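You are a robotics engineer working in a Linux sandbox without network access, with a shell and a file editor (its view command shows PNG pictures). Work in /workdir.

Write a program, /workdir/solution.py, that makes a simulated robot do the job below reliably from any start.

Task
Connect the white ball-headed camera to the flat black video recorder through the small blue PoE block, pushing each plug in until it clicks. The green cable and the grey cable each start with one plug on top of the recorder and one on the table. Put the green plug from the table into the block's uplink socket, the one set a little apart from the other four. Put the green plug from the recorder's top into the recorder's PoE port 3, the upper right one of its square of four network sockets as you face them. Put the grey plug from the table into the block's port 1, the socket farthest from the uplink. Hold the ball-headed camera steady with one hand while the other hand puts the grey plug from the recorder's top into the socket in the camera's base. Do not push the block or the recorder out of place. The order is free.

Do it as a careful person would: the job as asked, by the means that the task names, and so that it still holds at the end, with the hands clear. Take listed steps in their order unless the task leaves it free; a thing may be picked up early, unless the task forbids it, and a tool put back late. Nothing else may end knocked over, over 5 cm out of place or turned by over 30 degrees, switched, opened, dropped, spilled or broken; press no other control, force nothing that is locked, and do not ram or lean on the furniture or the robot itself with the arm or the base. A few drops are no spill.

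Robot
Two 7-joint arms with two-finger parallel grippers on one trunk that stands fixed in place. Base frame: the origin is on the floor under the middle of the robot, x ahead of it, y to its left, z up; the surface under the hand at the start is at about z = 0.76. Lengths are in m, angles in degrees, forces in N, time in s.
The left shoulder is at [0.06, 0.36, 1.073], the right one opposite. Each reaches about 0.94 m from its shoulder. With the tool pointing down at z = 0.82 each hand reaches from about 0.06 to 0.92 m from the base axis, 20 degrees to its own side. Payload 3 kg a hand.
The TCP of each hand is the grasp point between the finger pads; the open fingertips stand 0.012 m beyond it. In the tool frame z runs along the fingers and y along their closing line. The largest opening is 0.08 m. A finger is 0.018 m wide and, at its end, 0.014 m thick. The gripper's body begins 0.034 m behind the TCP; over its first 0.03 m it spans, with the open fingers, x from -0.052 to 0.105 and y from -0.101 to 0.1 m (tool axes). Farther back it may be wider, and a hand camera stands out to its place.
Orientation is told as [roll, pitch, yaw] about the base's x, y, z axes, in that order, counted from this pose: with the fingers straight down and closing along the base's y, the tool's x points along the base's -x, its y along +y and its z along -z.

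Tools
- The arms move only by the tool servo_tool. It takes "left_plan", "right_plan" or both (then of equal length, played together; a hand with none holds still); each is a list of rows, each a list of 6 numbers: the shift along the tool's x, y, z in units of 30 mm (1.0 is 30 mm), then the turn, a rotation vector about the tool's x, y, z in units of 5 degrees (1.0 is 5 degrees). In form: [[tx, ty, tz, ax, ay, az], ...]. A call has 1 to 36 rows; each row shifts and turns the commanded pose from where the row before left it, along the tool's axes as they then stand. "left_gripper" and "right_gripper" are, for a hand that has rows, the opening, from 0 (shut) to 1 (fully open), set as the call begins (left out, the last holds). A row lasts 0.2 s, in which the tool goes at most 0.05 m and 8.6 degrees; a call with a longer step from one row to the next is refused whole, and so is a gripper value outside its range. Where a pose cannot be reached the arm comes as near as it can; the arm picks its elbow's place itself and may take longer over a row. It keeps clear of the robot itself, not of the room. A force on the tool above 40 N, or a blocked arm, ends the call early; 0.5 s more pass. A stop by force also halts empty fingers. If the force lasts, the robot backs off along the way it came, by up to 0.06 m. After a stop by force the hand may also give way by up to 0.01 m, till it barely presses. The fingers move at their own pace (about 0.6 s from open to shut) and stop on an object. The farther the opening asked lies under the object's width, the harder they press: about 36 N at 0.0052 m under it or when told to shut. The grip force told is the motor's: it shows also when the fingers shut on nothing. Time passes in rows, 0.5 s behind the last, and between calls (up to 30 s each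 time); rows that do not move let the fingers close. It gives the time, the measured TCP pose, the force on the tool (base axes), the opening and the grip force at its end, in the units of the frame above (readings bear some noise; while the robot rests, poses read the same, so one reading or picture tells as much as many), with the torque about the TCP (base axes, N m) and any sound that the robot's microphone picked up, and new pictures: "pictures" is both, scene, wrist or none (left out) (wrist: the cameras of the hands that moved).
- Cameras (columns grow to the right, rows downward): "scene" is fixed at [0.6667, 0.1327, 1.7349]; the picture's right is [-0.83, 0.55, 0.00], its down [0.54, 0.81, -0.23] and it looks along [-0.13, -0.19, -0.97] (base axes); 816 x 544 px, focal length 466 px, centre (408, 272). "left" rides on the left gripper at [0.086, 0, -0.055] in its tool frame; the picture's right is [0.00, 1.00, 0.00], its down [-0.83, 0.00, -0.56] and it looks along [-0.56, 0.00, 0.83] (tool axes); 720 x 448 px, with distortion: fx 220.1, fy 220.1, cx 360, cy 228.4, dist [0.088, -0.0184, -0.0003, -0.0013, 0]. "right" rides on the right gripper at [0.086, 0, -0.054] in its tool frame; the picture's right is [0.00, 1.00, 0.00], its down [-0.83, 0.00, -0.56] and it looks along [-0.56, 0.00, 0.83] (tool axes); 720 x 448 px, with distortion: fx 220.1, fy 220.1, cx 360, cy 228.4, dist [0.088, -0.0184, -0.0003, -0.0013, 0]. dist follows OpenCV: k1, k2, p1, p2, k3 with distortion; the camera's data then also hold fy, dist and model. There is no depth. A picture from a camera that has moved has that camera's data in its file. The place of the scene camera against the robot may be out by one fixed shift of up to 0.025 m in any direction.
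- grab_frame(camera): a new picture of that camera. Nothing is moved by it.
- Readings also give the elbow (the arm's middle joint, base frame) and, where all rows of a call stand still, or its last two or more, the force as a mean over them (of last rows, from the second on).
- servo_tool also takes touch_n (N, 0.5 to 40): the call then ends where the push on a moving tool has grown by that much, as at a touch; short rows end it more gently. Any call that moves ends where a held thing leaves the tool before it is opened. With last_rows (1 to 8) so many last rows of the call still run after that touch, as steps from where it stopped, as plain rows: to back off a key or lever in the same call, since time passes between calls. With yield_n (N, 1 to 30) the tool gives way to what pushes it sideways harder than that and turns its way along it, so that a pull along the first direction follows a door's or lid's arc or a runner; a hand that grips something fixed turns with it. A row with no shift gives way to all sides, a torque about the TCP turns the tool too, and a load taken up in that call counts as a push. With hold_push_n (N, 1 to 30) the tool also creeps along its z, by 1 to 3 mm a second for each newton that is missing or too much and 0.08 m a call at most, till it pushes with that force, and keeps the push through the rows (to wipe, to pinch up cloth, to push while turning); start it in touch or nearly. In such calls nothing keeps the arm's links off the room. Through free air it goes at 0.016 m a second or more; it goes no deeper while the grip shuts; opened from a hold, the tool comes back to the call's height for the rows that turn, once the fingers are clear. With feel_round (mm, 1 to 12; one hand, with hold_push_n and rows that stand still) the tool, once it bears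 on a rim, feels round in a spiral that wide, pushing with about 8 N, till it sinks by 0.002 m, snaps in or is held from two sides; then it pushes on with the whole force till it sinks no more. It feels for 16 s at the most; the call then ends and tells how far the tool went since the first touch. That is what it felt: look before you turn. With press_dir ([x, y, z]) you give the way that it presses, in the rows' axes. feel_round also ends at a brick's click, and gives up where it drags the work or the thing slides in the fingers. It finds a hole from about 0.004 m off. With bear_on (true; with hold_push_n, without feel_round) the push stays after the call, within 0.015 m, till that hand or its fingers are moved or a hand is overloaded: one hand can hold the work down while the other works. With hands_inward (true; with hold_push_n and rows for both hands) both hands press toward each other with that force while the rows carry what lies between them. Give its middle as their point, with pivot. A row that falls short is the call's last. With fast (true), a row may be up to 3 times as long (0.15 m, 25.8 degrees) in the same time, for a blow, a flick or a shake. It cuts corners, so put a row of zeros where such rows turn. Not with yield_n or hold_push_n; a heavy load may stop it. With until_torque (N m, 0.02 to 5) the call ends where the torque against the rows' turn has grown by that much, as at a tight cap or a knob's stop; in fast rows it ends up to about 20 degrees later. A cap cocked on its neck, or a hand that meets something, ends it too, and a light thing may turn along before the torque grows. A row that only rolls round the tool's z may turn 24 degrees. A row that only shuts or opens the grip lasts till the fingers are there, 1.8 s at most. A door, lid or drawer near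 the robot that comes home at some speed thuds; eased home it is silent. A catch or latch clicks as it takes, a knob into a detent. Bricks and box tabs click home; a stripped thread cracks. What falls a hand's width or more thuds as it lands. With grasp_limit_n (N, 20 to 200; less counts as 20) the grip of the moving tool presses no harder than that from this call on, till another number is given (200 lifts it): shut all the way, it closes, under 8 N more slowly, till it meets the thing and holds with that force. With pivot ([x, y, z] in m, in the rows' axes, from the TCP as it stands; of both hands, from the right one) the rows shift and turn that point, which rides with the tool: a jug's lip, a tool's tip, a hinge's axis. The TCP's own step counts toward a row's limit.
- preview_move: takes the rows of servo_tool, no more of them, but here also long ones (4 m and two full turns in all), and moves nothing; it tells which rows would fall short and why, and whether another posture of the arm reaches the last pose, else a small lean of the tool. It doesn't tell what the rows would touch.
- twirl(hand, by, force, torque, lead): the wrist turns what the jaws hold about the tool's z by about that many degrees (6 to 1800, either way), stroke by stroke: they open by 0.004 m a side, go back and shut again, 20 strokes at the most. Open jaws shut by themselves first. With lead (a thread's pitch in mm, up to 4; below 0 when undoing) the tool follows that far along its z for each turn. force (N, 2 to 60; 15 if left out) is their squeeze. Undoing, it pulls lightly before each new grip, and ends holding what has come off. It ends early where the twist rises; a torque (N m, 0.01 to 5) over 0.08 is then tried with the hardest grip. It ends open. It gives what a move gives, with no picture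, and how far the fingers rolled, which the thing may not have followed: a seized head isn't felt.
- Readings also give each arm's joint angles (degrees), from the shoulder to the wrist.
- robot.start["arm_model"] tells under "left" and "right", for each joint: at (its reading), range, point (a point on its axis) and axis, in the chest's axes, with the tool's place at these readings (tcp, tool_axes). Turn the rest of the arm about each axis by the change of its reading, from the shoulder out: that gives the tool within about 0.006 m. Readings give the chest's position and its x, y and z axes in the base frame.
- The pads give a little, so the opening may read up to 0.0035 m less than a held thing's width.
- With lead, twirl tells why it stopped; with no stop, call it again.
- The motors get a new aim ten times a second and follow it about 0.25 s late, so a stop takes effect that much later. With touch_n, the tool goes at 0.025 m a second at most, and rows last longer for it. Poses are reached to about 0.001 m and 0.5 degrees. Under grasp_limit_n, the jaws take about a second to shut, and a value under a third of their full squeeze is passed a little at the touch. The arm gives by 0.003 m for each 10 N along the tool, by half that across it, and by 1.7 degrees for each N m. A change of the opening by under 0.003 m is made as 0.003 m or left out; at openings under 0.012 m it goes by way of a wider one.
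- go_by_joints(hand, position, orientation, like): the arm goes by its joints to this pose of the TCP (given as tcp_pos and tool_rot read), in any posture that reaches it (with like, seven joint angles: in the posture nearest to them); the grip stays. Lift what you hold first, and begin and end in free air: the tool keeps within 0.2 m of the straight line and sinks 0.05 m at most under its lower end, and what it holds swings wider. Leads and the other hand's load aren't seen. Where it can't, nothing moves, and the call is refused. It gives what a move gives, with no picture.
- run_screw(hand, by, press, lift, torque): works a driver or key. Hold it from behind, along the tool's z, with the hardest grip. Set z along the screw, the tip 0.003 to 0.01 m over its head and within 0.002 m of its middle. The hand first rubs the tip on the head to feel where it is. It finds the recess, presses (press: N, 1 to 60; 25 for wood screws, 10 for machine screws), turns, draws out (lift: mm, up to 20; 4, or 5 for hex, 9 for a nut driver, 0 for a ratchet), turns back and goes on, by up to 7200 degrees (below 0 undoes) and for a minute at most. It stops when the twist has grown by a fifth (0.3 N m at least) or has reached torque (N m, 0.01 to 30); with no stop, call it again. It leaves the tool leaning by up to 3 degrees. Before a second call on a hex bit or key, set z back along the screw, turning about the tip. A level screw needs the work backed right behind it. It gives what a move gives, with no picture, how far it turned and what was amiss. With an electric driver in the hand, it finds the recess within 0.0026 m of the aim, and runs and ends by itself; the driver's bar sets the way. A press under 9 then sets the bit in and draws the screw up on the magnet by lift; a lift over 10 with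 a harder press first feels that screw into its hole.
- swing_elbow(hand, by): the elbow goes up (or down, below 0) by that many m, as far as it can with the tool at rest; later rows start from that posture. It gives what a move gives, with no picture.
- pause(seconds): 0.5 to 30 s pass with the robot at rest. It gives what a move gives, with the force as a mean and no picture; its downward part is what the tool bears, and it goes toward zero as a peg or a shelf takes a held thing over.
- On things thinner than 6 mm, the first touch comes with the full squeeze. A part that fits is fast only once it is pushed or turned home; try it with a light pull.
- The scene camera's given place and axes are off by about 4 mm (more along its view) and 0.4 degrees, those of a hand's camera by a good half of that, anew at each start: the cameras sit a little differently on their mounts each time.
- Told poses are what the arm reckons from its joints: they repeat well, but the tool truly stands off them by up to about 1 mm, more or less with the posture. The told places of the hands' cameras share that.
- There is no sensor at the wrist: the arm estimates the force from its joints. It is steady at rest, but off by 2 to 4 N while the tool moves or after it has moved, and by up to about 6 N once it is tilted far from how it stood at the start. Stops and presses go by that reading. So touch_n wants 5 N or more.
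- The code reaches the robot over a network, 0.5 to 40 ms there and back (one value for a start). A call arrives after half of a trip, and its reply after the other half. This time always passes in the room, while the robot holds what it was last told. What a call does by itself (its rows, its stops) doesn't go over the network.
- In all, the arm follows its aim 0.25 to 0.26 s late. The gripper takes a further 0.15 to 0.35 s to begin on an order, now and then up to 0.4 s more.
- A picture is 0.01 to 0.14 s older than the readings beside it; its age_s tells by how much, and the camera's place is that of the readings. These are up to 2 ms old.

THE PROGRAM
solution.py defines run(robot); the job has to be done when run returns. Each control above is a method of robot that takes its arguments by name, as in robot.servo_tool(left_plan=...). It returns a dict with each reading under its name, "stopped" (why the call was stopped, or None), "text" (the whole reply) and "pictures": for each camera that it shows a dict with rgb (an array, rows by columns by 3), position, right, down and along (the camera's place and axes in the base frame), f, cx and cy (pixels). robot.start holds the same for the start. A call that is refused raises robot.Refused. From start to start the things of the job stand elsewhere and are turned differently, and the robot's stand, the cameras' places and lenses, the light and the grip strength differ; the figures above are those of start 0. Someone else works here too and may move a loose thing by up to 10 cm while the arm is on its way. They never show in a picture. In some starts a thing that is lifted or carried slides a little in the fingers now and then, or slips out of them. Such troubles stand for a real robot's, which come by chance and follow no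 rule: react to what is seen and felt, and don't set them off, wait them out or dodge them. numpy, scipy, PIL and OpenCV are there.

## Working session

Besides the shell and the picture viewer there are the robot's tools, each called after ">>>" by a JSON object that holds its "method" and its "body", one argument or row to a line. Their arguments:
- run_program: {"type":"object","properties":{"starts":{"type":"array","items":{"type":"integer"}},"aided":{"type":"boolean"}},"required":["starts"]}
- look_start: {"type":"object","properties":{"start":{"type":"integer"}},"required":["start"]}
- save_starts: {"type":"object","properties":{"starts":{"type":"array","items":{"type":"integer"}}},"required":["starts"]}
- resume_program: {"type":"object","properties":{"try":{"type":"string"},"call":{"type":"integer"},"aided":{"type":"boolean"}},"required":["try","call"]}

Start 0 reads:
t: 0.0
left_tcp_pos: [0.5774, 0.2776, 1.1229]
left_tool_rot: [0.0, 0.0, 0.0]
left_force: [0.0, 0.0, 0.0]
left_moment: [0.0, 0.0, 0.0]
left_width: 0.08
left_grasp_force: 0.1
left_joint angles: [5.3, -6.0, 3.6, 117.8, 0.4, 68.2, 8.8]
left_elbow: [0.108, 0.3499, 1.3961]
right_tcp_pos: [0.5704, -0.2828, 1.0806]
right_tool_rot: [0.0, 0.0, -0.1]
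right_force: [0.0, 0.0, 0.0]
right_moment: [0.0, 0.0, 0.0]
right_width: 0.08
right_grasp_force: 0.1
right_joint angles: [5.5, -5.7, 3.1, 123.8, 0.3, 61.9, 8.4]
right_elbow: [0.1099, -0.351, 1.396]
chest position: [-0.0, -0.0001, 1.0729]
chest axes: [[1.0, 0.0, 0.0], [0.0, 1.0, 0.0], [0.0, 0.0, 1.0]]
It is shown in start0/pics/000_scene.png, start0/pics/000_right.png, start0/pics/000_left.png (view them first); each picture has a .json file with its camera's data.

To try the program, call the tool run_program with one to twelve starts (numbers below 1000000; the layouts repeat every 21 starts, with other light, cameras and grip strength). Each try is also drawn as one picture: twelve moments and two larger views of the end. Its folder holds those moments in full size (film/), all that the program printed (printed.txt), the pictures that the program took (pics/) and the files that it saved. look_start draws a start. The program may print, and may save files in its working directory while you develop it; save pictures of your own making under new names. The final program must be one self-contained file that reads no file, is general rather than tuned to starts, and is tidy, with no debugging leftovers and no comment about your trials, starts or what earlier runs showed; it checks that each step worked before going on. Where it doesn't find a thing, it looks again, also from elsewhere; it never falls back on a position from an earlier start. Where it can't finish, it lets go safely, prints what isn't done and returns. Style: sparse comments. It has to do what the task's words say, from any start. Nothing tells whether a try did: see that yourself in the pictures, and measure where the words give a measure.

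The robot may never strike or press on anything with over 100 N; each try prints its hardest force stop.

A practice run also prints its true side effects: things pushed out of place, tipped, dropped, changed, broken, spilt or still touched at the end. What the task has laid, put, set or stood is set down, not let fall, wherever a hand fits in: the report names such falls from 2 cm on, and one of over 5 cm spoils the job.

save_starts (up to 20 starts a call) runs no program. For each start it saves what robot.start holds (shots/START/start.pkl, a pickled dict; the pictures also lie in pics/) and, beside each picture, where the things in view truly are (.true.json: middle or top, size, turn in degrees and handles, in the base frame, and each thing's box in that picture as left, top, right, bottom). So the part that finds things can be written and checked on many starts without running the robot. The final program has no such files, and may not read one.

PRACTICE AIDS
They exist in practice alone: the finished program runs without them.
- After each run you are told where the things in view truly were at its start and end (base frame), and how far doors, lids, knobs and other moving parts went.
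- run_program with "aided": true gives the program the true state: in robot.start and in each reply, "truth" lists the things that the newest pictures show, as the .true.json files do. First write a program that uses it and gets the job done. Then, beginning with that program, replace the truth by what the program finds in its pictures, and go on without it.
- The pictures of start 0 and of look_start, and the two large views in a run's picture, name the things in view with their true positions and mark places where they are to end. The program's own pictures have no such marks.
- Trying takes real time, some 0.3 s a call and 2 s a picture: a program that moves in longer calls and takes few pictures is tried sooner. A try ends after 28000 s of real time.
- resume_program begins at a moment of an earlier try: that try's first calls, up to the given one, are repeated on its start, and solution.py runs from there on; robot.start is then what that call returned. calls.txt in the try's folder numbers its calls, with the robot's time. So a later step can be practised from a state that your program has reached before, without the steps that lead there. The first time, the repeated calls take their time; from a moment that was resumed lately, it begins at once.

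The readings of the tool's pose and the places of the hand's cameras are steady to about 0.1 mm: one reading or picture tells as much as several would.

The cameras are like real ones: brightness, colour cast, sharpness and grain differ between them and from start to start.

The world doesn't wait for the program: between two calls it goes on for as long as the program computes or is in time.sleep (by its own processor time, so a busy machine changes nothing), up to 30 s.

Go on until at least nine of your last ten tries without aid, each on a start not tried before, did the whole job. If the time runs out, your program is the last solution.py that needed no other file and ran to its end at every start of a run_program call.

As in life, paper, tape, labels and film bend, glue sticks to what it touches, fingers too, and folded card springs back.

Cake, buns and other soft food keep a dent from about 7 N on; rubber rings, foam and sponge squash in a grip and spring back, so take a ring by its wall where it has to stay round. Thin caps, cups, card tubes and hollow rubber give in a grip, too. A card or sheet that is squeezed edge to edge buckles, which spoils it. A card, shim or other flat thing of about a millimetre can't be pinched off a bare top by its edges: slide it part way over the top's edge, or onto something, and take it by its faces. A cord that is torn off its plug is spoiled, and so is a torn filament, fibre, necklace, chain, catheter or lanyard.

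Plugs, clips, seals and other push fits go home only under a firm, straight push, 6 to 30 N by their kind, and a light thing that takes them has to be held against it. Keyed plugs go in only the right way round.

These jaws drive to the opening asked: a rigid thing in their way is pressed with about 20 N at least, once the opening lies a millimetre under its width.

```bash
cd /workdir; ls -laR . | head -50; nproc; free -g; python3 -V; python3 -c "import cv2, scipy, numpy; print(cv2.__version__, scipy.__version__, numpy.__version__)"; cat start0/pics/*.json
```

```text
.:
total 16
drwxr-xr-x  4 agent agent 4096 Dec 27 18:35 .
drwxr-xr-x 22 root  root  4096 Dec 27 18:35 ..
drwxr-xr-x  2 agent agent 4096 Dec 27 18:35 pics
drwxr-xr-x  3 agent agent 4096 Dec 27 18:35 start0

./pics:
total 8
drwxr-xr-x 2 agent agent 4096 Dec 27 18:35 .
drwxr-xr-x 4 agent agent 4096 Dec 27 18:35 ..

./start0:
total 12
drwxr-xr-x 3 agent agent 4096 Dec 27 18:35 .
drwxr-xr-x 4 agent agent 4096 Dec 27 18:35 ..
drwxr-xr-x 2 agent agent 4096 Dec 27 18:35 pics

./start0/pics:
total 1552
drwxr-xr-x 2 agent agent   4096 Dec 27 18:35 .
drwxr-xr-x 3 agent agent   4096 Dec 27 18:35 ..
-rw-r--r-- 1 agent agent    274 Jan  1  1970 000_left.json
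-rw-r--r-- 1 agent agent 501953 Jan  1  1970 000_left.png
-rw-r--r-- 1 agent agent    273 Jan  1  1970 000_right.json
-rw-r--r-- 1 agent agent 477826 Jan  1  1970 000_right.png
-rw-r--r-- 1 agent agent    196 Jan  1  1970 000_scene.json
-rw-r--r-- 1 agent agent 584338 Jan  1  1970 000_scene.png
2
               total        used        free      shared  buff/cache   available
Mem:               3           0           3           0           0           3
Swap:              0           0           0
Python 3.13.15
4.12.0 1.16.1 2.3.5
{"position": [0.4919, 0.2773, 1.1775], "right": [-0.0017, 1.0, -0.0003], "down": [0.8268, 0.0015, 0.5625], "along": [0.5625, 0.0007, -0.8268], "f": 220.1, "cx": 360.0, "cy": 228.4, "fy": 220.1, "dist": [0.088, -0.0184, -0.0003, -0.0013, 0], "model": "radial", "age_s": 0.12}{"position": [0.4851, -0.2827, 1.135], "right": [-0.0, 1.0, -0.0014], "down": [0.8262, 0.0008, 0.5634], "along": [0.5634, -0.0011, -0.8262], "f": 220.1, "cx": 360.0, "cy": 228.4, "fy": 220.1, "dist": [0.088, -0.0184, -0.0003, -0.0013, 0], "model": "radial", "age_s": 0.106}{"position": [0.6667, 0.1327, 1.7349], "right": [-0.8346, 0.5508, 0.0], "down": [0.5359, 0.812, -0.2312], "along": [-0.1273, -0.193, -0.9729], "f": 465.9, "cx": 408.0, "cy": 272.0, "age_s": 0.124}
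```

View /workdir/start0/pics/000_scene.png

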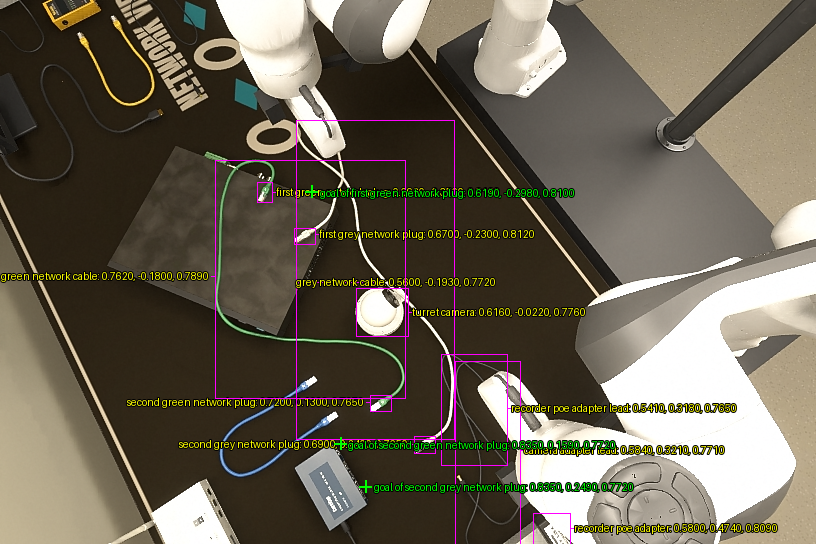

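View /workdir/start0/pics/000_left.png

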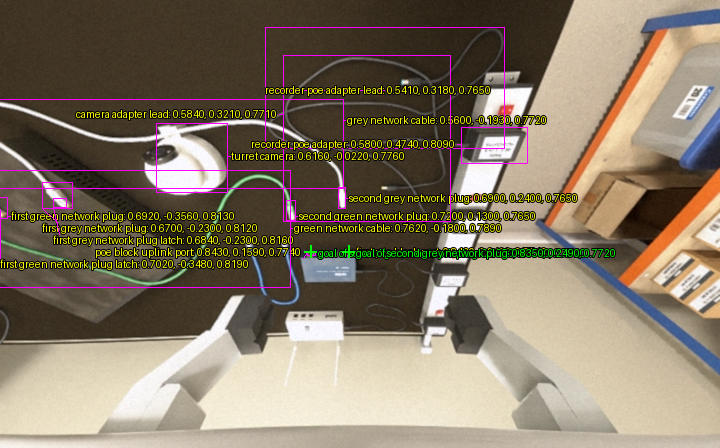

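View /workdir/start0/pics/000_right.png

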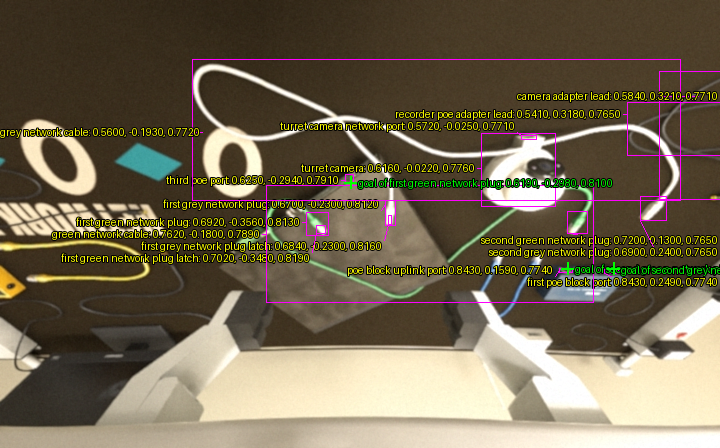

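>>> {"method": "save_starts", "body": {
  "starts": [0,1,2,3,4,5,6,7,8,9,10,11,12,13,14,15,16,17,18,19]
}}

```text
shots/0: start.pkl, pics/000_scene.true.json, pics/000_right.true.json, pics/000_left.true.json
shots/1: start.pkl, pics/000_scene.true.json, pics/000_right.true.json, pics/000_left.true.json
shots/2: start.pkl, pics/000_scene.true.json, pics/000_right.true.json, pics/000_left.true.json
shots/3: start.pkl, pics/000_scene.true.json, pics/000_right.true.json, pics/000_left.true.json
shots/4: start.pkl, pics/000_scene.true.json, pics/000_right.true.json, pics/000_left.true.json
shots/5: start.pkl, pics/000_scene.true.json, pics/000_right.true.json, pics/000_left.true.json
shots/6: start.pkl, pics/000_scene.true.json, pics/000_right.true.json, pics/000_left.true.json
shots/7: start.pkl, pics/000_scene.true.json, pics/000_right.true.json, pics/000_left.true.json
shots/8: start.pkl, pics/000_scene.true.json, pics/000_right.true.json, pics/000_left.true.json
shots/9: start.pkl, pics/000_scene.true.json, pics/000_right.true.json, pics/000_left.true.json
shots/10: start.pkl, pics/000_scene.true.json, pics/000_right.true.json, pics/000_left.true.json
shots/11: start.pkl, pics/000_scene.true.json, pics/000_right.true.json, pics/000_left.true.json
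shots/12: start.pkl, pics/000_scene.true.json, pics/000_right.true.json, pics/000_left.true.json
shots/13: start.pkl, pics/000_scene.true.json, pics/000_right.true.json, pics/000_left.true.json
shots/14: start.pkl, pics/000_scene.true.json, pics/000_right.true.json, pics/000_left.true.json
shots/15: start.pkl, pics/000_scene.true.json, pics/000_right.true.json, pics/000_left.true.json
shots/16: start.pkl, pics/000_scene.true.json, pics/000_right.true.json, pics/000_left.true.json
shots/17: start.pkl, pics/000_scene.true.json, pics/000_right.true.json, pics/000_left.true.json
shots/18: start.pkl, pics/000_scene.true.json, pics/000_right.true.json, pics/000_left.true.json
shots/19: start.pkl, pics/000_scene.true.json, pics/000_right.true.json, pics/000_left.true.json
```

>>> {"method": "save_starts", "body": {
  "starts": [20]
}}

```text
shots/20: start.pkl, pics/000_scene.true.json, pics/000_right.true.json, pics/000_left.true.json
```

```bash
cd /workdir; ls -R shots/0; cat shots/0/pics/000_scene.true.json; echo; cat shots/0/pics/000_left.true.json; echo; cat shots/0/pics/000_right.true.json; python3 -c "
import pickle
d=pickle.load(open('shots/0/start.pkl','rb'))
for k,v in d.items():
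    if k=='pictures':
        for c,p in v.items(): print(c,{a:(b if a!='rgb' else b.shape) for a,b in p.items()})
    else: print(k,':',v)
"; pip list 2>/dev/null; which gcc g++ cc clang
```

```text
shots/0:
pics
start.pkl

shots/0/pics:
000_left.json
000_left.png
000_left.true.json
000_right.json
000_right.png
000_right.true.json
000_scene.json
000_scene.png
000_scene.true.json
{"time_s": 0.0, "things": [{"name": "second green network plug", "centre": [0.72, 0.13, 0.765], "size": [0.013, 0.01, 0.045], "yaw": -90.0, "tilt": 91, "foot_top_z": [0.76, 0.77], "box": [370, 395, 391, 411]}, {"name": "poe block uplink port", "centre": [0.843, 0.159, 0.774], "size": [0.016, 0.013, 0.015], "yaw": -90.0, "tilt": 90, "foot_top_z": [0.768, 0.781]}, {"name": "first green network plug", "centre": [0.692, -0.356, 0.813], "size": [0.013, 0.01, 0.045], "yaw": -55.0, "tilt": 94, "foot_top_z": [0.806, 0.819], "box": [257, 182, 272, 202]}, {"name": "third poe port", "centre": [0.625, -0.294, 0.791], "size": [0.016, 0.013, 0.015], "yaw": -55.0, "tilt": 90, "foot_top_z": [0.785, 0.798]}, {"name": "second grey network plug", "centre": [0.69, 0.24, 0.765], "size": [0.013, 0.01, 0.045], "yaw": -90.0, "tilt": 89, "foot_top_z": [0.76, 0.77], "box": [414, 436, 435, 453]}, {"name": "first poe block port", "centre": [0.843, 0.249, 0.774], "size": [0.016, 0.013, 0.015], "yaw": -90.0, "tilt": 90, "foot_top_z": [0.768, 0.781]}, {"name": "turret camera", "centre": [0.616, -0.022, 0.776], "size": [0.09, 0.104, 0.033], "yaw": -85.0, "tilt": 0, "foot_top_z": [0.76, 0.793], "box": [356, 288, 408, 336]}, {"name": "first grey network plug", "centre": [0.67, -0.23, 0.812], "size": [0.013, 0.01, 0.045], "yaw": -90.0, "tilt": 89, "foot_top_z": [0.806, 0.817], "box": [294, 228, 315, 244]}, {"name": "turret camera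 network port", "centre": [0.572, -0.025, 0.771], "size": [0.016, 0.013, 0.015], "yaw": -85.0, "tilt": 90, "foot_top_z": [0.765, 0.778]}, {"name": "first grey network plug latch", "centre": [0.684, -0.23, 0.816], "handles": [[0.675, -0.23, 0.819]], "moves": "turns", "axis": [0.0, -1.0, 0.0], "pivot": [0.691, -0.23, 0.815], "now": -0.0, "shut_open": [0.0, 8.0]}, {"name": "first green network plug latch", "centre": [0.702, -0.348, 0.819], "handles": [[0.695, -0.353, 0.82]], "moves": "turns", "axis": [0.57, -0.82, 0.02], "pivot": [0.709, -0.344, 0.818], "now": -0.0, "shut_open": [0.0, 8.0]}, {"name": "grey network cable", "centre": [0.56, -0.193, 0.772], "corners": [[0.669, 0.24, 0.765], [0.624, 0.227, 0.766], [0.49, -0.495, 0.763], [0.541, -0.5, 0.763]], "top_z": 0.813, "box": [296, 120, 454, 439]}, {"name": "camera adapter lead", "centre": [0.584, 0.321, 0.771], "corners": [[0.72, 0.445, 0.811], [0.637, 0.429, 0.787], [0.476, 0.242, 0.762], [0.549, 0.156, 0.765]], "top_z": 0.811, "box": [455, 361, 520, 544]}, {"name": "recorder poe adapter lead", "centre": [0.541, 0.318, 0.765], "corners": [[0.581, 0.137, 0.762], [0.58, 0.437, 0.811], [0.445, 0.462, 0.762], [0.554, 0.127, 0.762]], "top_z": 0.811, "box": [441, 354, 507, 465]}, {"name": "green network cable", "centre": [0.762, -0.18, 0.789], "corners": [[0.748, -0.418, 0.81], [0.699, 0.13, 0.765], [0.659, 0.116, 0.764], [0.661, -0.422, 0.807]], "top_z": 0.812, "box": [215, 160, 405, 398]}, {"name": "recorder poe adapter", "centre": [0.58, 0.474, 0.809], "size": [0.076, 0.042, 0.052], "yaw": -90.0, "tilt": 0, "foot_top_z": [0.783, 0.835], "box": [533, 513, 570, 544]}]}
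{"time_s": 0.0, "things": [{"name": "second green network plug", "centre": [0.72, 0.13, 0.765], "size": [0.013, 0.01, 0.045], "yaw": -90.0, "tilt": 91, "foot_top_z": [0.76, 0.77], "box": [286, 200, 295, 220]}, {"name": "poe block uplink port", "centre": [0.843, 0.159, 0.774], "size": [0.016, 0.013, 0.015], "yaw": -90.0, "tilt": 90, "foot_top_z": [0.768, 0.781], "box": [307, 251, 315, 255]}, {"name": "first green network plug", "centre": [0.692, -0.356, 0.813], "size": [0.013, 0.01, 0.045], "yaw": -55.0, "tilt": 94, "foot_top_z": [0.806, 0.819], "box": [-21, 197, 7, 218]}, {"name": "third poe port", "centre": [0.625, -0.294, 0.791], "size": [0.016, 0.013, 0.015], "yaw": -55.0, "tilt": 90, "foot_top_z": [0.785, 0.798]}, {"name": "second grey network plug", "centre": [0.69, 0.24, 0.765], "size": [0.013, 0.01, 0.045], "yaw": -90.0, "tilt": 89, "foot_top_z": [0.76, 0.77], "box": [338, 187, 345, 208]}, {"name": "first poe block port", "centre": [0.843, 0.249, 0.774], "size": [0.016, 0.013, 0.015], "yaw": -90.0, "tilt": 90, "foot_top_z": [0.768, 0.781], "box": [345, 251, 352, 255]}, {"name": "turret camera", "centre": [0.616, -0.022, 0.776], "size": [0.09, 0.104, 0.033], "yaw": -85.0, "tilt": 0, "foot_top_z": [0.76, 0.793], "box": [156, 123, 227, 192]}, {"name": "first grey network plug", "centre": [0.67, -0.23, 0.812], "size": [0.013, 0.01, 0.045], "yaw": -90.0, "tilt": 89, "foot_top_z": [0.806, 0.817], "box": [42, 182, 72, 208]}, {"name": "turret camera network port", "centre": [0.572, -0.025, 0.771], "size": [0.016, 0.013, 0.015], "yaw": -85.0, "tilt": 90, "foot_top_z": [0.765, 0.778]}, {"name": "first grey network plug latch", "centre": [0.684, -0.23, 0.816], "handles": [[0.675, -0.23, 0.819]], "moves": "turns", "axis": [0.0, -1.0, 0.0], "pivot": [0.691, -0.23, 0.815], "now":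 -0.0, "shut_open": [0.0, 8.0], "box": [53, 198, 66, 207]}, {"name": "first green network plug latch", "centre": [0.702, -0.348, 0.819], "handles": [[0.695, -0.353, 0.82]], "moves": "turns", "axis": [0.57, -0.82, 0.02], "pivot": [0.709, -0.344, 0.818], "now": -0.0, "shut_open": [0.0, 8.0], "box": [-16, 209, 0, 217]}, {"name": "grey network cable", "centre": [0.56, -0.193, 0.772], "corners": [[0.669, 0.24, 0.765], [0.624, 0.227, 0.766], [0.49, -0.495, 0.763], [0.541, -0.5, 0.763]], "top_z": 0.813, "box": [-21, 99, 343, 188]}, {"name": "camera adapter lead", "centre": [0.584, 0.321, 0.771], "corners": [[0.72, 0.445, 0.811], [0.637, 0.429, 0.787], [0.476, 0.242, 0.762], [0.549, 0.156, 0.765]], "top_z": 0.811, "box": [283, 55, 450, 221]}, {"name": "recorder poe adapter lead", "centre": [0.541, 0.318, 0.765], "corners": [[0.581, 0.137, 0.762], [0.58, 0.437, 0.811], [0.445, 0.462, 0.762], [0.554, 0.127, 0.762]], "top_z": 0.811, "box": [265, 27, 504, 148]}, {"name": "green network cable", "centre": [0.762, -0.18, 0.789], "corners": [[0.748, -0.418, 0.81], [0.699, 0.13, 0.765], [0.659, 0.116, 0.764], [0.661, -0.422, 0.807]], "top_z": 0.812, "box": [-21, 170, 290, 287]}, {"name": "recorder poe adapter", "centre": [0.58, 0.474, 0.809], "size": [0.076, 0.042, 0.052], "yaw": -90.0, "tilt": 0, "foot_top_z": [0.783, 0.835], "box": [461, 127, 527, 163]}]}
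{"time_s": 0.0, "things": [{"name": "second green network plug", "centre": [0.72, 0.13, 0.765], "size": [0.013, 0.01, 0.045], "yaw": -90.0, "tilt": 91, "foot_top_z": [0.76, 0.77], "box": [567, 211, 587, 233]}, {"name": "poe block uplink port", "centre": [0.843, 0.159, 0.774], "size": [0.016, 0.013, 0.015], "yaw": -90.0, "tilt": 90, "foot_top_z": [0.768, 0.781], "box": [559, 268, 572, 272]}, {"name": "first green network plug", "centre": [0.692, -0.356, 0.813], "size": [0.013, 0.01, 0.045], "yaw": -55.0, "tilt": 94, "foot_top_z": [0.806, 0.819], "box": [306, 212, 328, 235]}, {"name": "third poe port", "centre": [0.625, -0.294, 0.791], "size": [0.016, 0.013, 0.015], "yaw": -55.0, "tilt": 90, "foot_top_z": [0.785, 0.798], "box": [345, 174, 353, 183]}, {"name": "second grey network plug", "centre": [0.69, 0.24, 0.765], "size": [0.013, 0.01, 0.045], "yaw": -90.0, "tilt": 89, "foot_top_z": [0.76, 0.77], "box": [640, 196, 666, 220]}, {"name": "first poe block port", "centre": [0.843, 0.249, 0.774], "size": [0.016, 0.013, 0.015], "yaw": -90.0, "tilt": 90, "foot_top_z": [0.768, 0.781], "box": [604, 269, 618, 273]}, {"name": "turret camera", "centre": [0.616, -0.022, 0.776], "size": [0.09, 0.104, 0.033], "yaw": -85.0, "tilt": 0, "foot_top_z": [0.76, 0.793], "box": [481, 133, 555, 206]}, {"name": "first grey network plug", "centre": [0.67, -0.23, 0.812], "size": [0.013, 0.01, 0.045], "yaw": -90.0, "tilt": 89, "foot_top_z": [0.806, 0.817], "box": [385, 200, 395, 225]}, {"name": "turret camera network port", "centre": [0.572, -0.025, 0.771], "size": [0.016, 0.013, 0.015], "yaw": -85.0, "tilt": 90, "foot_top_z": [0.765, 0.778], "box": [521, 135, 536, 139]}, {"name": "first grey network plug latch", "centre": [0.684, -0.23, 0.816], "handles": [[0.675, -0.23, 0.819]], "moves": "turns",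 "axis": [0.0, -1.0, 0.0], "pivot": [0.691, -0.23, 0.815], "now": -0.0, "shut_open": [0.0, 8.0], "box": [388, 215, 391, 224]}, {"name": "first green network plug latch", "centre": [0.702, -0.348, 0.819], "handles": [[0.695, -0.353, 0.82]], "moves": "turns", "axis": [0.57, -0.82, 0.02], "pivot": [0.709, -0.344, 0.818], "now": -0.0, "shut_open": [0.0, 8.0], "box": [316, 225, 325, 233]}, {"name": "grey network cable", "centre": [0.56, -0.193, 0.772], "corners": [[0.669, 0.24, 0.765], [0.624, 0.227, 0.766], [0.49, -0.495, 0.763], [0.541, -0.5, 0.763]], "top_z": 0.813, "box": [192, 59, 680, 200]}, {"name": "camera adapter lead", "centre": [0.584, 0.321, 0.771], "corners": [[0.72, 0.445, 0.811], [0.637, 0.429, 0.787], [0.476, 0.242, 0.762], [0.549, 0.156, 0.765]], "top_z": 0.811, "box": [659, 71, 737, 199]}, {"name": "recorder poe adapter lead", "centre": [0.541, 0.318, 0.765], "corners": [[0.581, 0.137, 0.762], [0.58, 0.437, 0.811], [0.445, 0.462, 0.762], [0.554, 0.127, 0.762]], "top_z": 0.811, "box": [627, 102, 737, 155]}, {"name": "green network cable", "centre": [0.762, -0.18, 0.789], "corners": [[0.748, -0.418, 0.81], [0.699, 0.13, 0.765], [0.659, 0.116, 0.764], [0.661, -0.422, 0.807]], "top_z": 0.812, "box": [266, 185, 593, 302]}, {"name": "recorder poe adapter", "centre": [0.58, 0.474, 0.809], "size": [0.076, 0.042, 0.052], "yaw": -90.0, "tilt": 0, "foot_top_z": [0.783, 0.835]}]}stopped : None
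text : t: 0.0
left_tcp_pos: [0.5774, 0.2776, 1.1229]
left_tool_rot: [0.0, 0.0, 0.0]
left_force: [0.0, 0.0, 0.0]
left_moment: [0.0, 0.0, 0.0]
left_width: 0.08
left_grasp_force: 0.1
left_joint angles: [5.3, -6.0, 3.6, 117.8, 0.4, 68.2, 8.8]
left_elbow: [0.108, 0.3499, 1.3961]
right_tcp_pos: [0.5704, -0.2828, 1.0806]
right_tool_rot: [0.0, 0.0, -0.1]
right_force: [0.0, 0.0, 0.0]
right_moment: [0.0, 0.0, 0.0]
right_width: 0.08
right_grasp_force: 0.1
right_joint angles: [5.5, -5.7, 3.1, 123.8, 0.3, 61.9, 8.4]
right_elbow: [0.1099, -0.351, 1.396]
chest position: [-0.0, -0.0001, 1.0729]
chest axes: [[1.0, 0.0, 0.0], [0.0, 1.0, 0.0], [0.0, 0.0, 1.0]]
t : 0.0
left_tcp_pos : [0.5774, 0.2776, 1.1229]
left_tool_rot : [0.0, 0.0, 0.0]
left_force : [0.0, 0.0, 0.0]
left_moment : [0.0, 0.0, 0.0]
left_width : 0.08
left_grasp_force : 0.1
left_joint angles : [5.3, -6.0, 3.6, 117.8, 0.4, 68.2, 8.8]
left_elbow : [0.108, 0.3499, 1.3961]
right_tcp_pos : [0.5704, -0.2828, 1.0806]
right_tool_rot : [0.0, 0.0, -0.1]
right_force : [0.0, 0.0, 0.0]
right_moment : [0.0, 0.0, 0.0]
right_width : 0.08
right_grasp_force : 0.1
right_joint angles : [5.5, -5.7, 3.1, 123.8, 0.3, 61.9, 8.4]
right_elbow : [0.1099, -0.351, 1.396]
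chest position : [-0.0, -0.0001, 1.0729]
chest axes : [[1.0, 0.0, 0.0], [0.0, 1.0, 0.0], [0.0, 0.0, 1.0]]
scene {'position': array([0.6667, 0.1327, 1.7349]), 'right': array([-0.8346,  0.5508,  0.    ]), 'down': array([ 0.5359,  0.812 , -0.2312]), 'along': array([-0.1273, -0.193 , -0.9729]), 'f': 465.9, 'cx': 408.0, 'cy': 272.0, 'age_s': 0.124, 'rgb': (544, 816, 3)}
right {'position': array([ 0.4851, -0.2827,  1.135 ]), 'right': array([-0.    ,  1.    , -0.0014]), 'down': array([8.262e-01, 8.000e-04, 5.634e-01]), 'along': array([ 0.5634, -0.0011, -0.8262]), 'f': 220.1, 'cx': 360.0, 'cy': 228.4, 'fy': 220.1, 'dist': array([ 0.088 , -0.0184, -0.0003, -0.0013,  0.    ]), 'model': 'radial', 'age_s': 0.106, 'rgb': (448, 720, 3)}
left {'position': array([0.4919, 0.2773, 1.1775]), 'right': array([-1.7e-03,  1.0e+00, -3.0e-04]), 'down': array([0.8268, 0.0015, 0.5625]), 'along': array([ 5.625e-01,  7.000e-04, -8.268e-01]), 'f': 220.1, 'cx': 360.0, 'cy': 228.4, 'fy': 220.1, 'dist': array([ 0.088 , -0.0184, -0.0003, -0.0013,  0.    ]), 'model': 'radial', 'age_s': 0.12, 'rgb': (448, 720, 3)}
arm_model : {'left': {'at': [5.31, -6.04, 3.6, 117.83, 0.42, 68.22, 8.77], 'range': [[-164.0, 164.0], [-99.0, 99.0], [-164.0, 164.0], [6.0, 174.0], [-164.0, 164.0], [-33.0, 179.0], [-209.0, 119.0]], 'point': [[0.06, 0.36, 0.0], [0.06, 0.36, 0.0], [0.0269, 0.3631, 0.3142], [0.1079, 0.3503, 0.3229], [0.4905, 0.291, 0.2569], [0.4905, 0.291, 0.2569], [0.5775, 0.2776, 0.1499]], 'axis': [[0.0, 0.0, -1.0], [0.0926, 0.9957, 0.0], [0.1048, -0.0097, -0.9944], [0.1545, 0.988, 0.0066], [-0.9177, 0.141, 0.3713], [0.1518, 0.9884, -0.0003], [0.0003, 0.0002, 1.0]], 'slides': [False, False, False, False, False, False, False], 'tcp': [0.5774, 0.2776, 0.0499], 'tool_axes': [[-1.0, -0.0007, 0.0003], [-0.0007, 1.0, -0.0002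], [-0.0003, -0.0002, -1.0]]}, 'right': {'at': [5.46, -5.72, 3.07, 123.81, 0.29, 61.9, 8.43], 'range': [[-164.0, 164.0], [-99.0, 99.0], [-164.0, 164.0], [6.0, 174.0], [-164.0, 164.0], [-33.0, 179.0], [-209.0, 119.0]], 'point': [[0.06, -0.36, 0.0], [0.06, -0.36, 0.0], [0.0286, -0.363, 0.3144], [0.1098, -0.3508, 0.3226], [0.4833, -0.2955, 0.2146], [0.4833, -0.2955, 0.2146], [0.5704, -0.2827, 0.1076]], 'axis': [[0.0, 0.0, 1.0], [-0.0952, 0.9955, 0.0], [-0.0993, -0.0095, 0.995], [-0.1481, 0.989, -0.0053], [0.8728, 0.1281, -0.471], [-0.1457, 0.9893, -0.0009], [0.0002, -0.0009, -1.0]], 'slides': [False, False, False, False, False, False, False], 'tcp': [0.5704, -0.2828, 0.0076], 'tool_axes': [[-1.0, 0.001, -0.0002], [0.001, 1.0, -0.0009], [0.0002, -0.0009, -1.0]]}}which: no gcc in (/usr/local/sbin:/usr/local/bin:/usr/sbin:/usr/bin:/sbin:/bin)
which: no g++ in (/usr/local/sbin:/usr/local/bin:/usr/sbin:/usr/bin:/sbin:/bin)
which: no cc in (/usr/local/sbin:/usr/local/bin:/usr/sbin:/usr/bin:/sbin:/bin)
which: no clang in (/usr/local/sbin:/usr/local/bin:/usr/sbin:/usr/bin:/sbin:/bin)
```

View /workdir/shots/0/pics/000_scene.png

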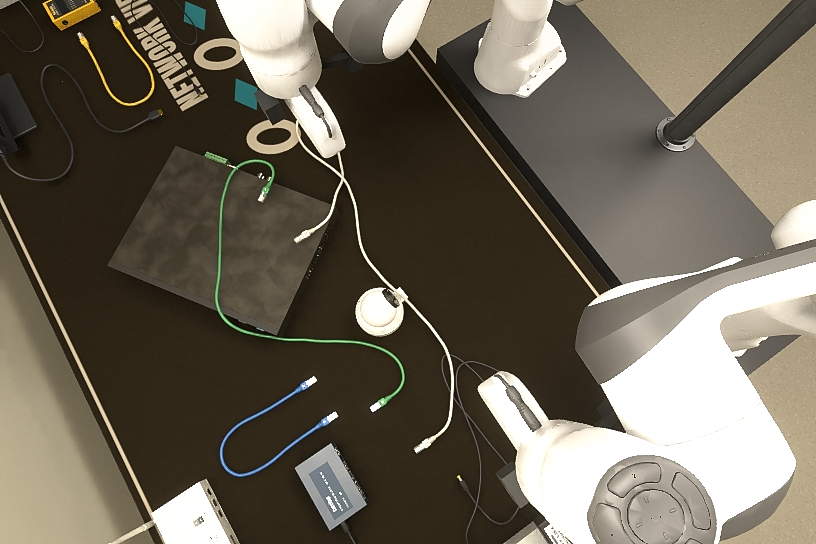

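```bash
cd /workdir; mkdir -p dev view; cat > dev/summ.py <<'E'
import json,pickle,numpy as np,cv2
names=["second green network plug","poe block uplink port","second grey network plug","first poe block port","first green network plug","third poe port","first grey network plug","turret camera","turret camera network port"]
for n in names:
    print(n)
    for s in range(21):
        T={}
        for c in ['scene','left','right']:
            for t in json.load(open(f'shots/{s}/pics/000_{c}.true.json'))['things']: T[t['name']]=t
        t=T.get(n)
        print('  ',s,t and (t['centre'],t['yaw'],t['tilt']),end=';' if s%3!=2 else '\n')
for s in range(21):
    d=pickle.load(open(f'shots/{s}/start.pkl','rb'))
    print(s,d['left_tcp_pos'],d['right_tcp_pos'],d['left_tool_rot'],d['chest position'],d['pictures']['scene']['position'],d['pictures']['scene']['f'],d['pictures']['left']['f'])
for k in range(2):
    ims=[cv2.resize(cv2.imread(f'shots/{s}/pics/000_scene.png'),None,fx=.7,fy=.7,interpolation=cv2.INTER_AREA) for s in range(1+k*9,10+k*9)]
    cv2.imwrite(f'view/m{k}.png',np.vstack([np.hstack(ims[i*3:i*3+3]) for i in range(3)]))
E
python3 dev/summ.py
```

```text
second green network plug
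   0 ([0.72, 0.13, 0.765], -90.0, 91);   1 ([0.72, 0.13, 0.765], -90.0, 91);   2 ([0.72, 0.28, 0.765], -90.0, 91)
   3 ([0.77, 0.18, 0.765], -90.0, 91);   4 ([0.82, 0.18, 0.765], -90.0, 91);   5 ([0.77, 0.23, 0.765], -90.0, 91)
   6 ([0.72, 0.23, 0.765], -90.0, 91);   7 ([0.77, 0.28, 0.765], -90.0, 91);   8 ([0.72, 0.13, 0.765], -90.0, 91)
   9 ([0.77, 0.18, 0.765], -90.0, 91);   10 ([0.72, 0.23, 0.765], -90.0, 91);   11 ([0.77, 0.18, 0.765], -90.0, 91)
   12 ([0.82, 0.18, 0.765], -90.0, 91);   13 ([0.77, 0.28, 0.765], -90.0, 91);   14 ([0.72, 0.18, 0.765], -90.0, 91)
   15 ([0.77, 0.28, 0.765], -90.0, 91);   16 ([0.72, 0.18, 0.765], -90.0, 91);   17 ([0.72, 0.18, 0.765], -90.0, 91)
   18 ([0.72, 0.18, 0.765], -90.0, 91);   19 ([0.72, 0.18, 0.765], -90.0, 91);   20 ([0.72, 0.18, 0.765], -90.0, 91)
poe block uplink port
   0 ([0.843, 0.159, 0.774], -90.0, 90);   1 ([0.843, 0.159, 0.774], -90.0, 90);   2 ([0.843, 0.309, 0.774], -90.0, 90)
   3 ([0.893, 0.209, 0.774], -90.0, 90);   4 ([0.943, 0.209, 0.774], -90.0, 90);   5 ([0.893, 0.259, 0.774], -90.0, 90)
   6 ([0.843, 0.259, 0.774], -90.0, 90);   7 ([0.893, 0.309, 0.774], -90.0, 90);   8 ([0.843, 0.159, 0.774], -90.0, 90)
   9 ([0.893, 0.209, 0.774], -90.0, 90);   10 ([0.843, 0.259, 0.774], -90.0, 90);   11 ([0.893, 0.209, 0.774], -90.0, 90)
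   12 ([0.943, 0.209, 0.774], -90.0, 90);   13 ([0.893, 0.309, 0.774], -90.0, 90);   14 ([0.843, 0.209, 0.774], -90.0, 90)
   15 ([0.893, 0.309, 0.774], -90.0, 90);   16 ([0.843, 0.209, 0.774], -90.0, 90);   17 ([0.843, 0.209, 0.774], -90.0, 90)
   18 ([0.843, 0.209, 0.774], -90.0, 90);   19 ([0.843, 0.209, 0.774], -90.0, 90);   20 ([0.843, 0.209, 0.774], -90.0, 90)
second grey network plug
   0 ([0.69, 0.24, 0.765], -90.0, 89);   1 ([0.69, 0.24, 0.765], -90.0, 89);   2 ([0.69, 0.39, 0.765], -90.0, 89)
   3 ([0.74, 0.29, 0.765], -90.0, 90);   4 ([0.79, 0.29, 0.765], -90.0, 89);   5 ([0.741, 0.34, 0.765], -90.0, 89)
   6 ([0.69, 0.34, 0.765], -90.0, 89);   7 ([0.74, 0.39, 0.765], -90.0, 89);   8 ([0.69, 0.24, 0.765], -90.0, 89)
   9 ([0.74, 0.29, 0.765], -90.0, 89);   10 ([0.69, 0.34, 0.765], -90.0, 90);   11 ([0.74, 0.29, 0.765], -90.0, 89)
   12 ([0.79, 0.29, 0.765], -90.0, 89);   13 ([0.74, 0.39, 0.765], -90.0, 89);   14 ([0.69, 0.29, 0.765], -90.0, 89)
   15 ([0.74, 0.39, 0.765], -90.0, 89);   16 ([0.69, 0.29, 0.765], -90.0, 89);   17 ([0.69, 0.29, 0.765], -90.0, 89)
   18 ([0.69, 0.29, 0.765], -90.0, 89);   19 ([0.69, 0.29, 0.765], -90.0, 89);   20 ([0.69, 0.29, 0.765], -90.0, 89)
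first poe block port
   0 ([0.843, 0.249, 0.774], -90.0, 90);   1 ([0.843, 0.249, 0.774], -90.0, 90);   2 ([0.843, 0.399, 0.774], -90.0, 90)
   3 ([0.893, 0.299, 0.774], -90.0, 90);   4 ([0.943, 0.299, 0.774], -90.0, 90);   5 ([0.893, 0.349, 0.774], -90.0, 90)
   6 ([0.843, 0.349, 0.774], -90.0, 90);   7 ([0.893, 0.399, 0.774], -90.0, 90);   8 ([0.843, 0.249, 0.774], -90.0, 90)
   9 ([0.893, 0.299, 0.774], -90.0, 90);   10 ([0.843, 0.349, 0.774], -90.0, 90);   11 ([0.893, 0.299, 0.774], -90.0, 90)
   12 ([0.943, 0.299, 0.774], -90.0, 90);   13 ([0.893, 0.399, 0.774], -90.0, 90);   14 ([0.843, 0.299, 0.774], -90.0, 90)
   15 ([0.893, 0.399, 0.774], -90.0, 90);   16 ([0.843, 0.299, 0.774], -90.0, 90);   17 ([0.843, 0.299, 0.774], -90.0, 90)
   18 ([0.843, 0.299, 0.774], -90.0, 90);   19 ([0.843, 0.299, 0.774], -90.0, 90);   20 ([0.843, 0.299, 0.774], -90.0, 90)
first green network plug
   0 ([0.692, -0.356, 0.813], -55.0, 94);   1 ([0.691, -0.356, 0.813], -55.0, 94);   2 ([0.691, -0.206, 0.813], -55.0, 95)
   3 ([0.741, -0.306, 0.813], -55.0, 94);   4 ([0.792, -0.306, 0.813], -55.0, 94);   5 ([0.741, -0.256, 0.813], -55.0, 94)
   6 ([0.692, -0.256, 0.813], -55.0, 94);   7 ([0.742, -0.206, 0.813], -55.0, 94);   8 ([0.692, -0.356, 0.813], -55.0, 94)
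   9 ([0.742, -0.306, 0.813], -55.0, 94);   10 ([0.692, -0.256, 0.813], -55.0, 94);   11 ([0.742, -0.306, 0.813], -55.0, 94)
   12 ([0.792, -0.306, 0.813], -55.0, 94);   13 ([0.742, -0.206, 0.813], -55.0, 94);   14 ([0.692, -0.306, 0.813], -55.0, 94)
   15 ([0.742, -0.206, 0.813], -55.0, 94);   16 ([0.692, -0.306, 0.813], -55.0, 94);   17 ([0.692, -0.306, 0.813], -55.0, 94)
   18 ([0.692, -0.306, 0.813], -55.0, 94);   19 ([0.692, -0.306, 0.813], -55.0, 94);   20 ([0.692, -0.306, 0.813], -55.0, 94)
third poe port
   0 ([0.625, -0.294, 0.791], -55.0, 90);   1 ([0.625, -0.294, 0.791], -55.0, 90);   2 ([0.625, -0.144, 0.791], -55.0, 90)
   3 ([0.675, -0.244, 0.791], -55.0, 90);   4 ([0.725, -0.244, 0.791], -55.0, 90);   5 ([0.675, -0.194, 0.791], -55.0, 90)
   6 None;   7 None;   8 ([0.625, -0.294, 0.791], -55.0, 90)
   9 None;   10 None;   11 None
   12 ([0.725, -0.244, 0.791], -55.0, 90);   13 ([0.675, -0.144, 0.791], -55.0, 90);   14 None
   15 ([0.675, -0.144, 0.791], -55.0, 90);   16 ([0.625, -0.244, 0.791], -55.0, 90);   17 ([0.625, -0.244, 0.791], -55.0, 90)
   18 ([0.625, -0.244, 0.791], -55.0, 90);   19 ([0.625, -0.244, 0.791], -55.0, 90);   20 None
first grey network plug
   0 ([0.67, -0.23, 0.812], -90.0, 89);   1 ([0.67, -0.23, 0.812], -91.0, 89);   2 ([0.67, -0.08, 0.812], -90.0, 89)
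   3 ([0.72, -0.18, 0.812], -90.0, 89);   4 ([0.77, -0.18, 0.812], -90.0, 89);   5 ([0.72, -0.13, 0.812], -90.0, 89)
   6 ([0.67, -0.13, 0.812], -90.0, 89);   7 ([0.72, -0.08, 0.812], -90.0, 89);   8 ([0.67, -0.23, 0.812], -90.0, 89)
   9 ([0.72, -0.18, 0.812], -90.0, 89);   10 ([0.67, -0.13, 0.812], -90.0, 89);   11 ([0.72, -0.18, 0.812], -90.0, 89)
   12 ([0.77, -0.18, 0.812], -90.0, 89);   13 ([0.72, -0.08, 0.812], -90.0, 89);   14 ([0.67, -0.18, 0.812], -90.0, 89)
   15 ([0.72, -0.08, 0.812], -90.0, 89);   16 ([0.67, -0.18, 0.812], -90.0, 89);   17 ([0.67, -0.18, 0.812], -90.0, 89)
   18 ([0.67, -0.18, 0.812], -90.0, 89);   19 ([0.67, -0.18, 0.812], -90.0, 89);   20 ([0.67, -0.18, 0.812], -90.0, 89)
turret camera
   0 ([0.616, -0.022, 0.776], -85.0, 0);   1 ([0.604, -0.022, 0.776], 85.0, 0);   2 ([0.651, 0.135, 0.776], -84.0, 0)
   3 ([0.68, 0.029, 0.776], -80.0, 0);   4 ([0.71, 0.02, 0.776], -90.0, 0);   5 ([0.671, 0.086, 0.776], -103.0, 0)
   6 ([0.61, 0.07, 0.776], -90.0, 0);   7 ([0.66, 0.12, 0.776], -90.0, 0);   8 ([0.625, -0.01, 0.776], -163.0, 0)
   9 ([0.66, 0.02, 0.776], -90.0, 0);   10 ([0.635, 0.084, 0.776], -81.0, 0);   11 ([0.66, 0.02, 0.776], -90.0, 0)
   12 ([0.71, 0.02, 0.776], -90.0, 0);   13 ([0.66, 0.12, 0.776], -90.0, 0);   14 ([0.61, 0.02, 0.776], -90.0, 0)
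   15 ([0.66, 0.12, 0.776], -90.0, 0);   16 ([0.61, 0.02, 0.776], -90.0, 0);   17 ([0.61, 0.02, 0.776], -90.0, 0)
   18 ([0.61, 0.02, 0.776], -90.0, 0);   19 ([0.61, 0.02, 0.776], -90.0, 0);   20 ([0.61, 0.02, 0.776], -90.0, 0)
turret camera network port
   0 ([0.572, -0.025, 0.771], -85.0, 90);   1 None;   2 ([0.607, 0.13, 0.771], -84.0, 90)
   3 ([0.637, 0.021, 0.771], -80.0, 90);   4 ([0.666, 0.02, 0.771], -90.0, 90);   5 ([0.628, 0.096, 0.771], -103.0, 90)
   6 ([0.566, 0.07, 0.771], -90.0, 90);   7 ([0.616, 0.12, 0.771], -90.0, 90);   8 ([0.612, 0.033, 0.771], -163.0, 90)
   9 ([0.616, 0.02, 0.771], -90.0, 90);   10 ([0.591, 0.077, 0.771], -81.0, 90);   11 ([0.616, 0.02, 0.771], -90.0, 90)
   12 ([0.666, 0.02, 0.771], -90.0, 90);   13 ([0.616, 0.12, 0.771], -90.0, 90);   14 ([0.566, 0.02, 0.771], -90.0, 90)
   15 ([0.616, 0.12, 0.771], -90.0, 90);   16 ([0.566, 0.02, 0.771], -90.0, 90);   17 ([0.566, 0.02, 0.771], -90.0, 90)
   18 ([0.566, 0.02, 0.771], -90.0, 90);   19 ([0.566, 0.02, 0.771], -90.0, 90);   20 ([0.566, 0.02, 0.771], -90.0, 90)
0 [0.5774, 0.2776, 1.1229] [0.5704, -0.2828, 1.0806] [0.0, 0.0, 0.0] [-0.0, -0.0001, 1.0729] [0.6667 0.1327 1.7349] 465.9 220.1
1 [0.4978, 0.2206, 1.0846] [0.4861, -0.2385, 1.1033] [0.0, 0.1, 0.0] [0.0003, 0.0, 1.0729] [0.5008 0.0027 1.7539] 615.4 220.1
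2 [0.4624, 0.3688, 1.0855] [0.5808, -0.1347, 1.0198] [0.0, 0.0, -0.1] [-0.0, 0.0, 1.073] [0.6812 0.0622 1.7659] 725.8 220.1
3 [0.4792, 0.2722, 1.1233] [0.4889, -0.2073, 1.1072] [0.0, 0.0, -0.1] [0.0002, -0.0, 1.0732] [0.8021 0.0958 1.7454] 589.2 220.1
4 [0.5022, 0.2167, 1.0532] [0.5176, -0.2094, 1.0458] [0.1, 0.1, 0.0] [-0.0, 0.0, 1.073] [ 0.9795 -0.1538  1.7092] 658.4 220.1
5 [0.6094, 0.3233, 1.0744] [0.6519, -0.1944, 1.0729] [0.0, 0.1, -0.1] [-0.0001, 0.0001, 1.073] [ 0.9776 -0.0145  1.7031] 747.3 220.1
6 [0.5238, 0.2982, 1.0923] [0.6167, -0.188, 1.0826] [0.1, -0.1, -0.1] [0.0001, -0.0, 1.0729] [0.9101 0.1253 1.7078] 612.8 220.1
7 [0.6007, 0.3209, 1.0746] [0.6062, -0.0988, 1.1077] [0.0, 0.0, 0.0] [0.0002, 0.0001, 1.073] [ 0.9094 -0.0822  1.7215] 661.7 220.1
8 [0.6316, 0.28, 1.0641] [0.5995, -0.254, 1.0466] [0.1, 0.0, 0.0] [0.0, -0.0001, 1.0731] [ 0.9014 -0.0699  1.6999] 718.5 220.1
9 [0.5495, 0.2257, 1.0665] [0.5066, -0.1547, 1.1036] [0.0, 0.0, 0.0] [0.0, -0.0001, 1.073] [ 0.5647 -0.07    1.764 ] 530.1 220.1
10 [0.474, 0.3064, 1.0669] [0.6665, -0.1731, 1.0207] [0.0, 0.0, 0.0] [-0.0001, -0.0002, 1.073] [0.6736 0.0997 1.7613] 594.0 220.1
11 [0.5147, 0.2387, 1.1097] [0.6601, -0.226, 1.0847] [0.0, 0.0, 0.0] [-0.0, 0.0, 1.073] [ 0.9221 -0.104   1.7195] 668.4 220.1
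12 [0.5147, 0.2461, 1.0153] [0.4988, -0.1412, 1.099] [0.0, 0.0, 0.0] [0.0, -0.0001, 1.0731] [ 0.9676 -0.0354  1.7261] 747.3 220.1
13 [0.5149, 0.3903, 1.0795] [0.5252, -0.1554, 1.0734] [0.0, 0.0, -0.1] [-0.0001, -0.0001, 1.073] [0.9067 0.1072 1.7379] 696.8 220.1
14 [0.5136, 0.2374, 1.0678] [0.5615, -0.2183, 1.1215] [0.0, 0.0, 0.1] [-0.0, -0.0001, 1.073] [ 0.7441 -0.129   1.7499] 651.0 220.1
15 [0.4438, 0.2898, 1.0474] [0.4818, -0.0602, 1.0378] [-0.4, 0.1, 0.4] [-0.0002, 0.0001, 1.0732] [0.8435 0.2344 1.7405] 532.7 220.1
16 [0.6264, 0.2364, 1.0256] [0.5786, -0.1846, 1.0161] [0.0, 0.0, 0.0] [0.0, 0.0, 1.0731] [ 0.6542 -0.0844  1.766 ] 523.7 220.1
17 [0.5066, 0.2379, 1.0715] [0.5795, -0.2752, 1.0214] [0.0, 0.0, 0.0] [0.0001, 0.0, 1.0732] [ 0.5677 -0.0858  1.7668] 465.3 220.1
18 [0.5465, 0.2587, 1.0261] [0.481, -0.2219, 1.1173] [0.0, 0.0, 0.0] [0.0003, -0.0001, 1.0728] [0.5943 0.0565 1.7678] 611.9 220.1
19 [0.5301, 0.2769, 1.0399] [0.5612, -0.1972, 1.0189] [0.0, 0.0, 0.0] [0.0, 0.0001, 1.0729] [0.7449 0.2814 1.7027] 500.1 220.1
20 [0.5859, 0.2414, 1.0444] [0.6693, -0.195, 1.1218] [-0.2, 0.1, -0.1] [-0.0, -0.0001, 1.073] [0.7296 0.144  1.7455] 558.0 220.1
```

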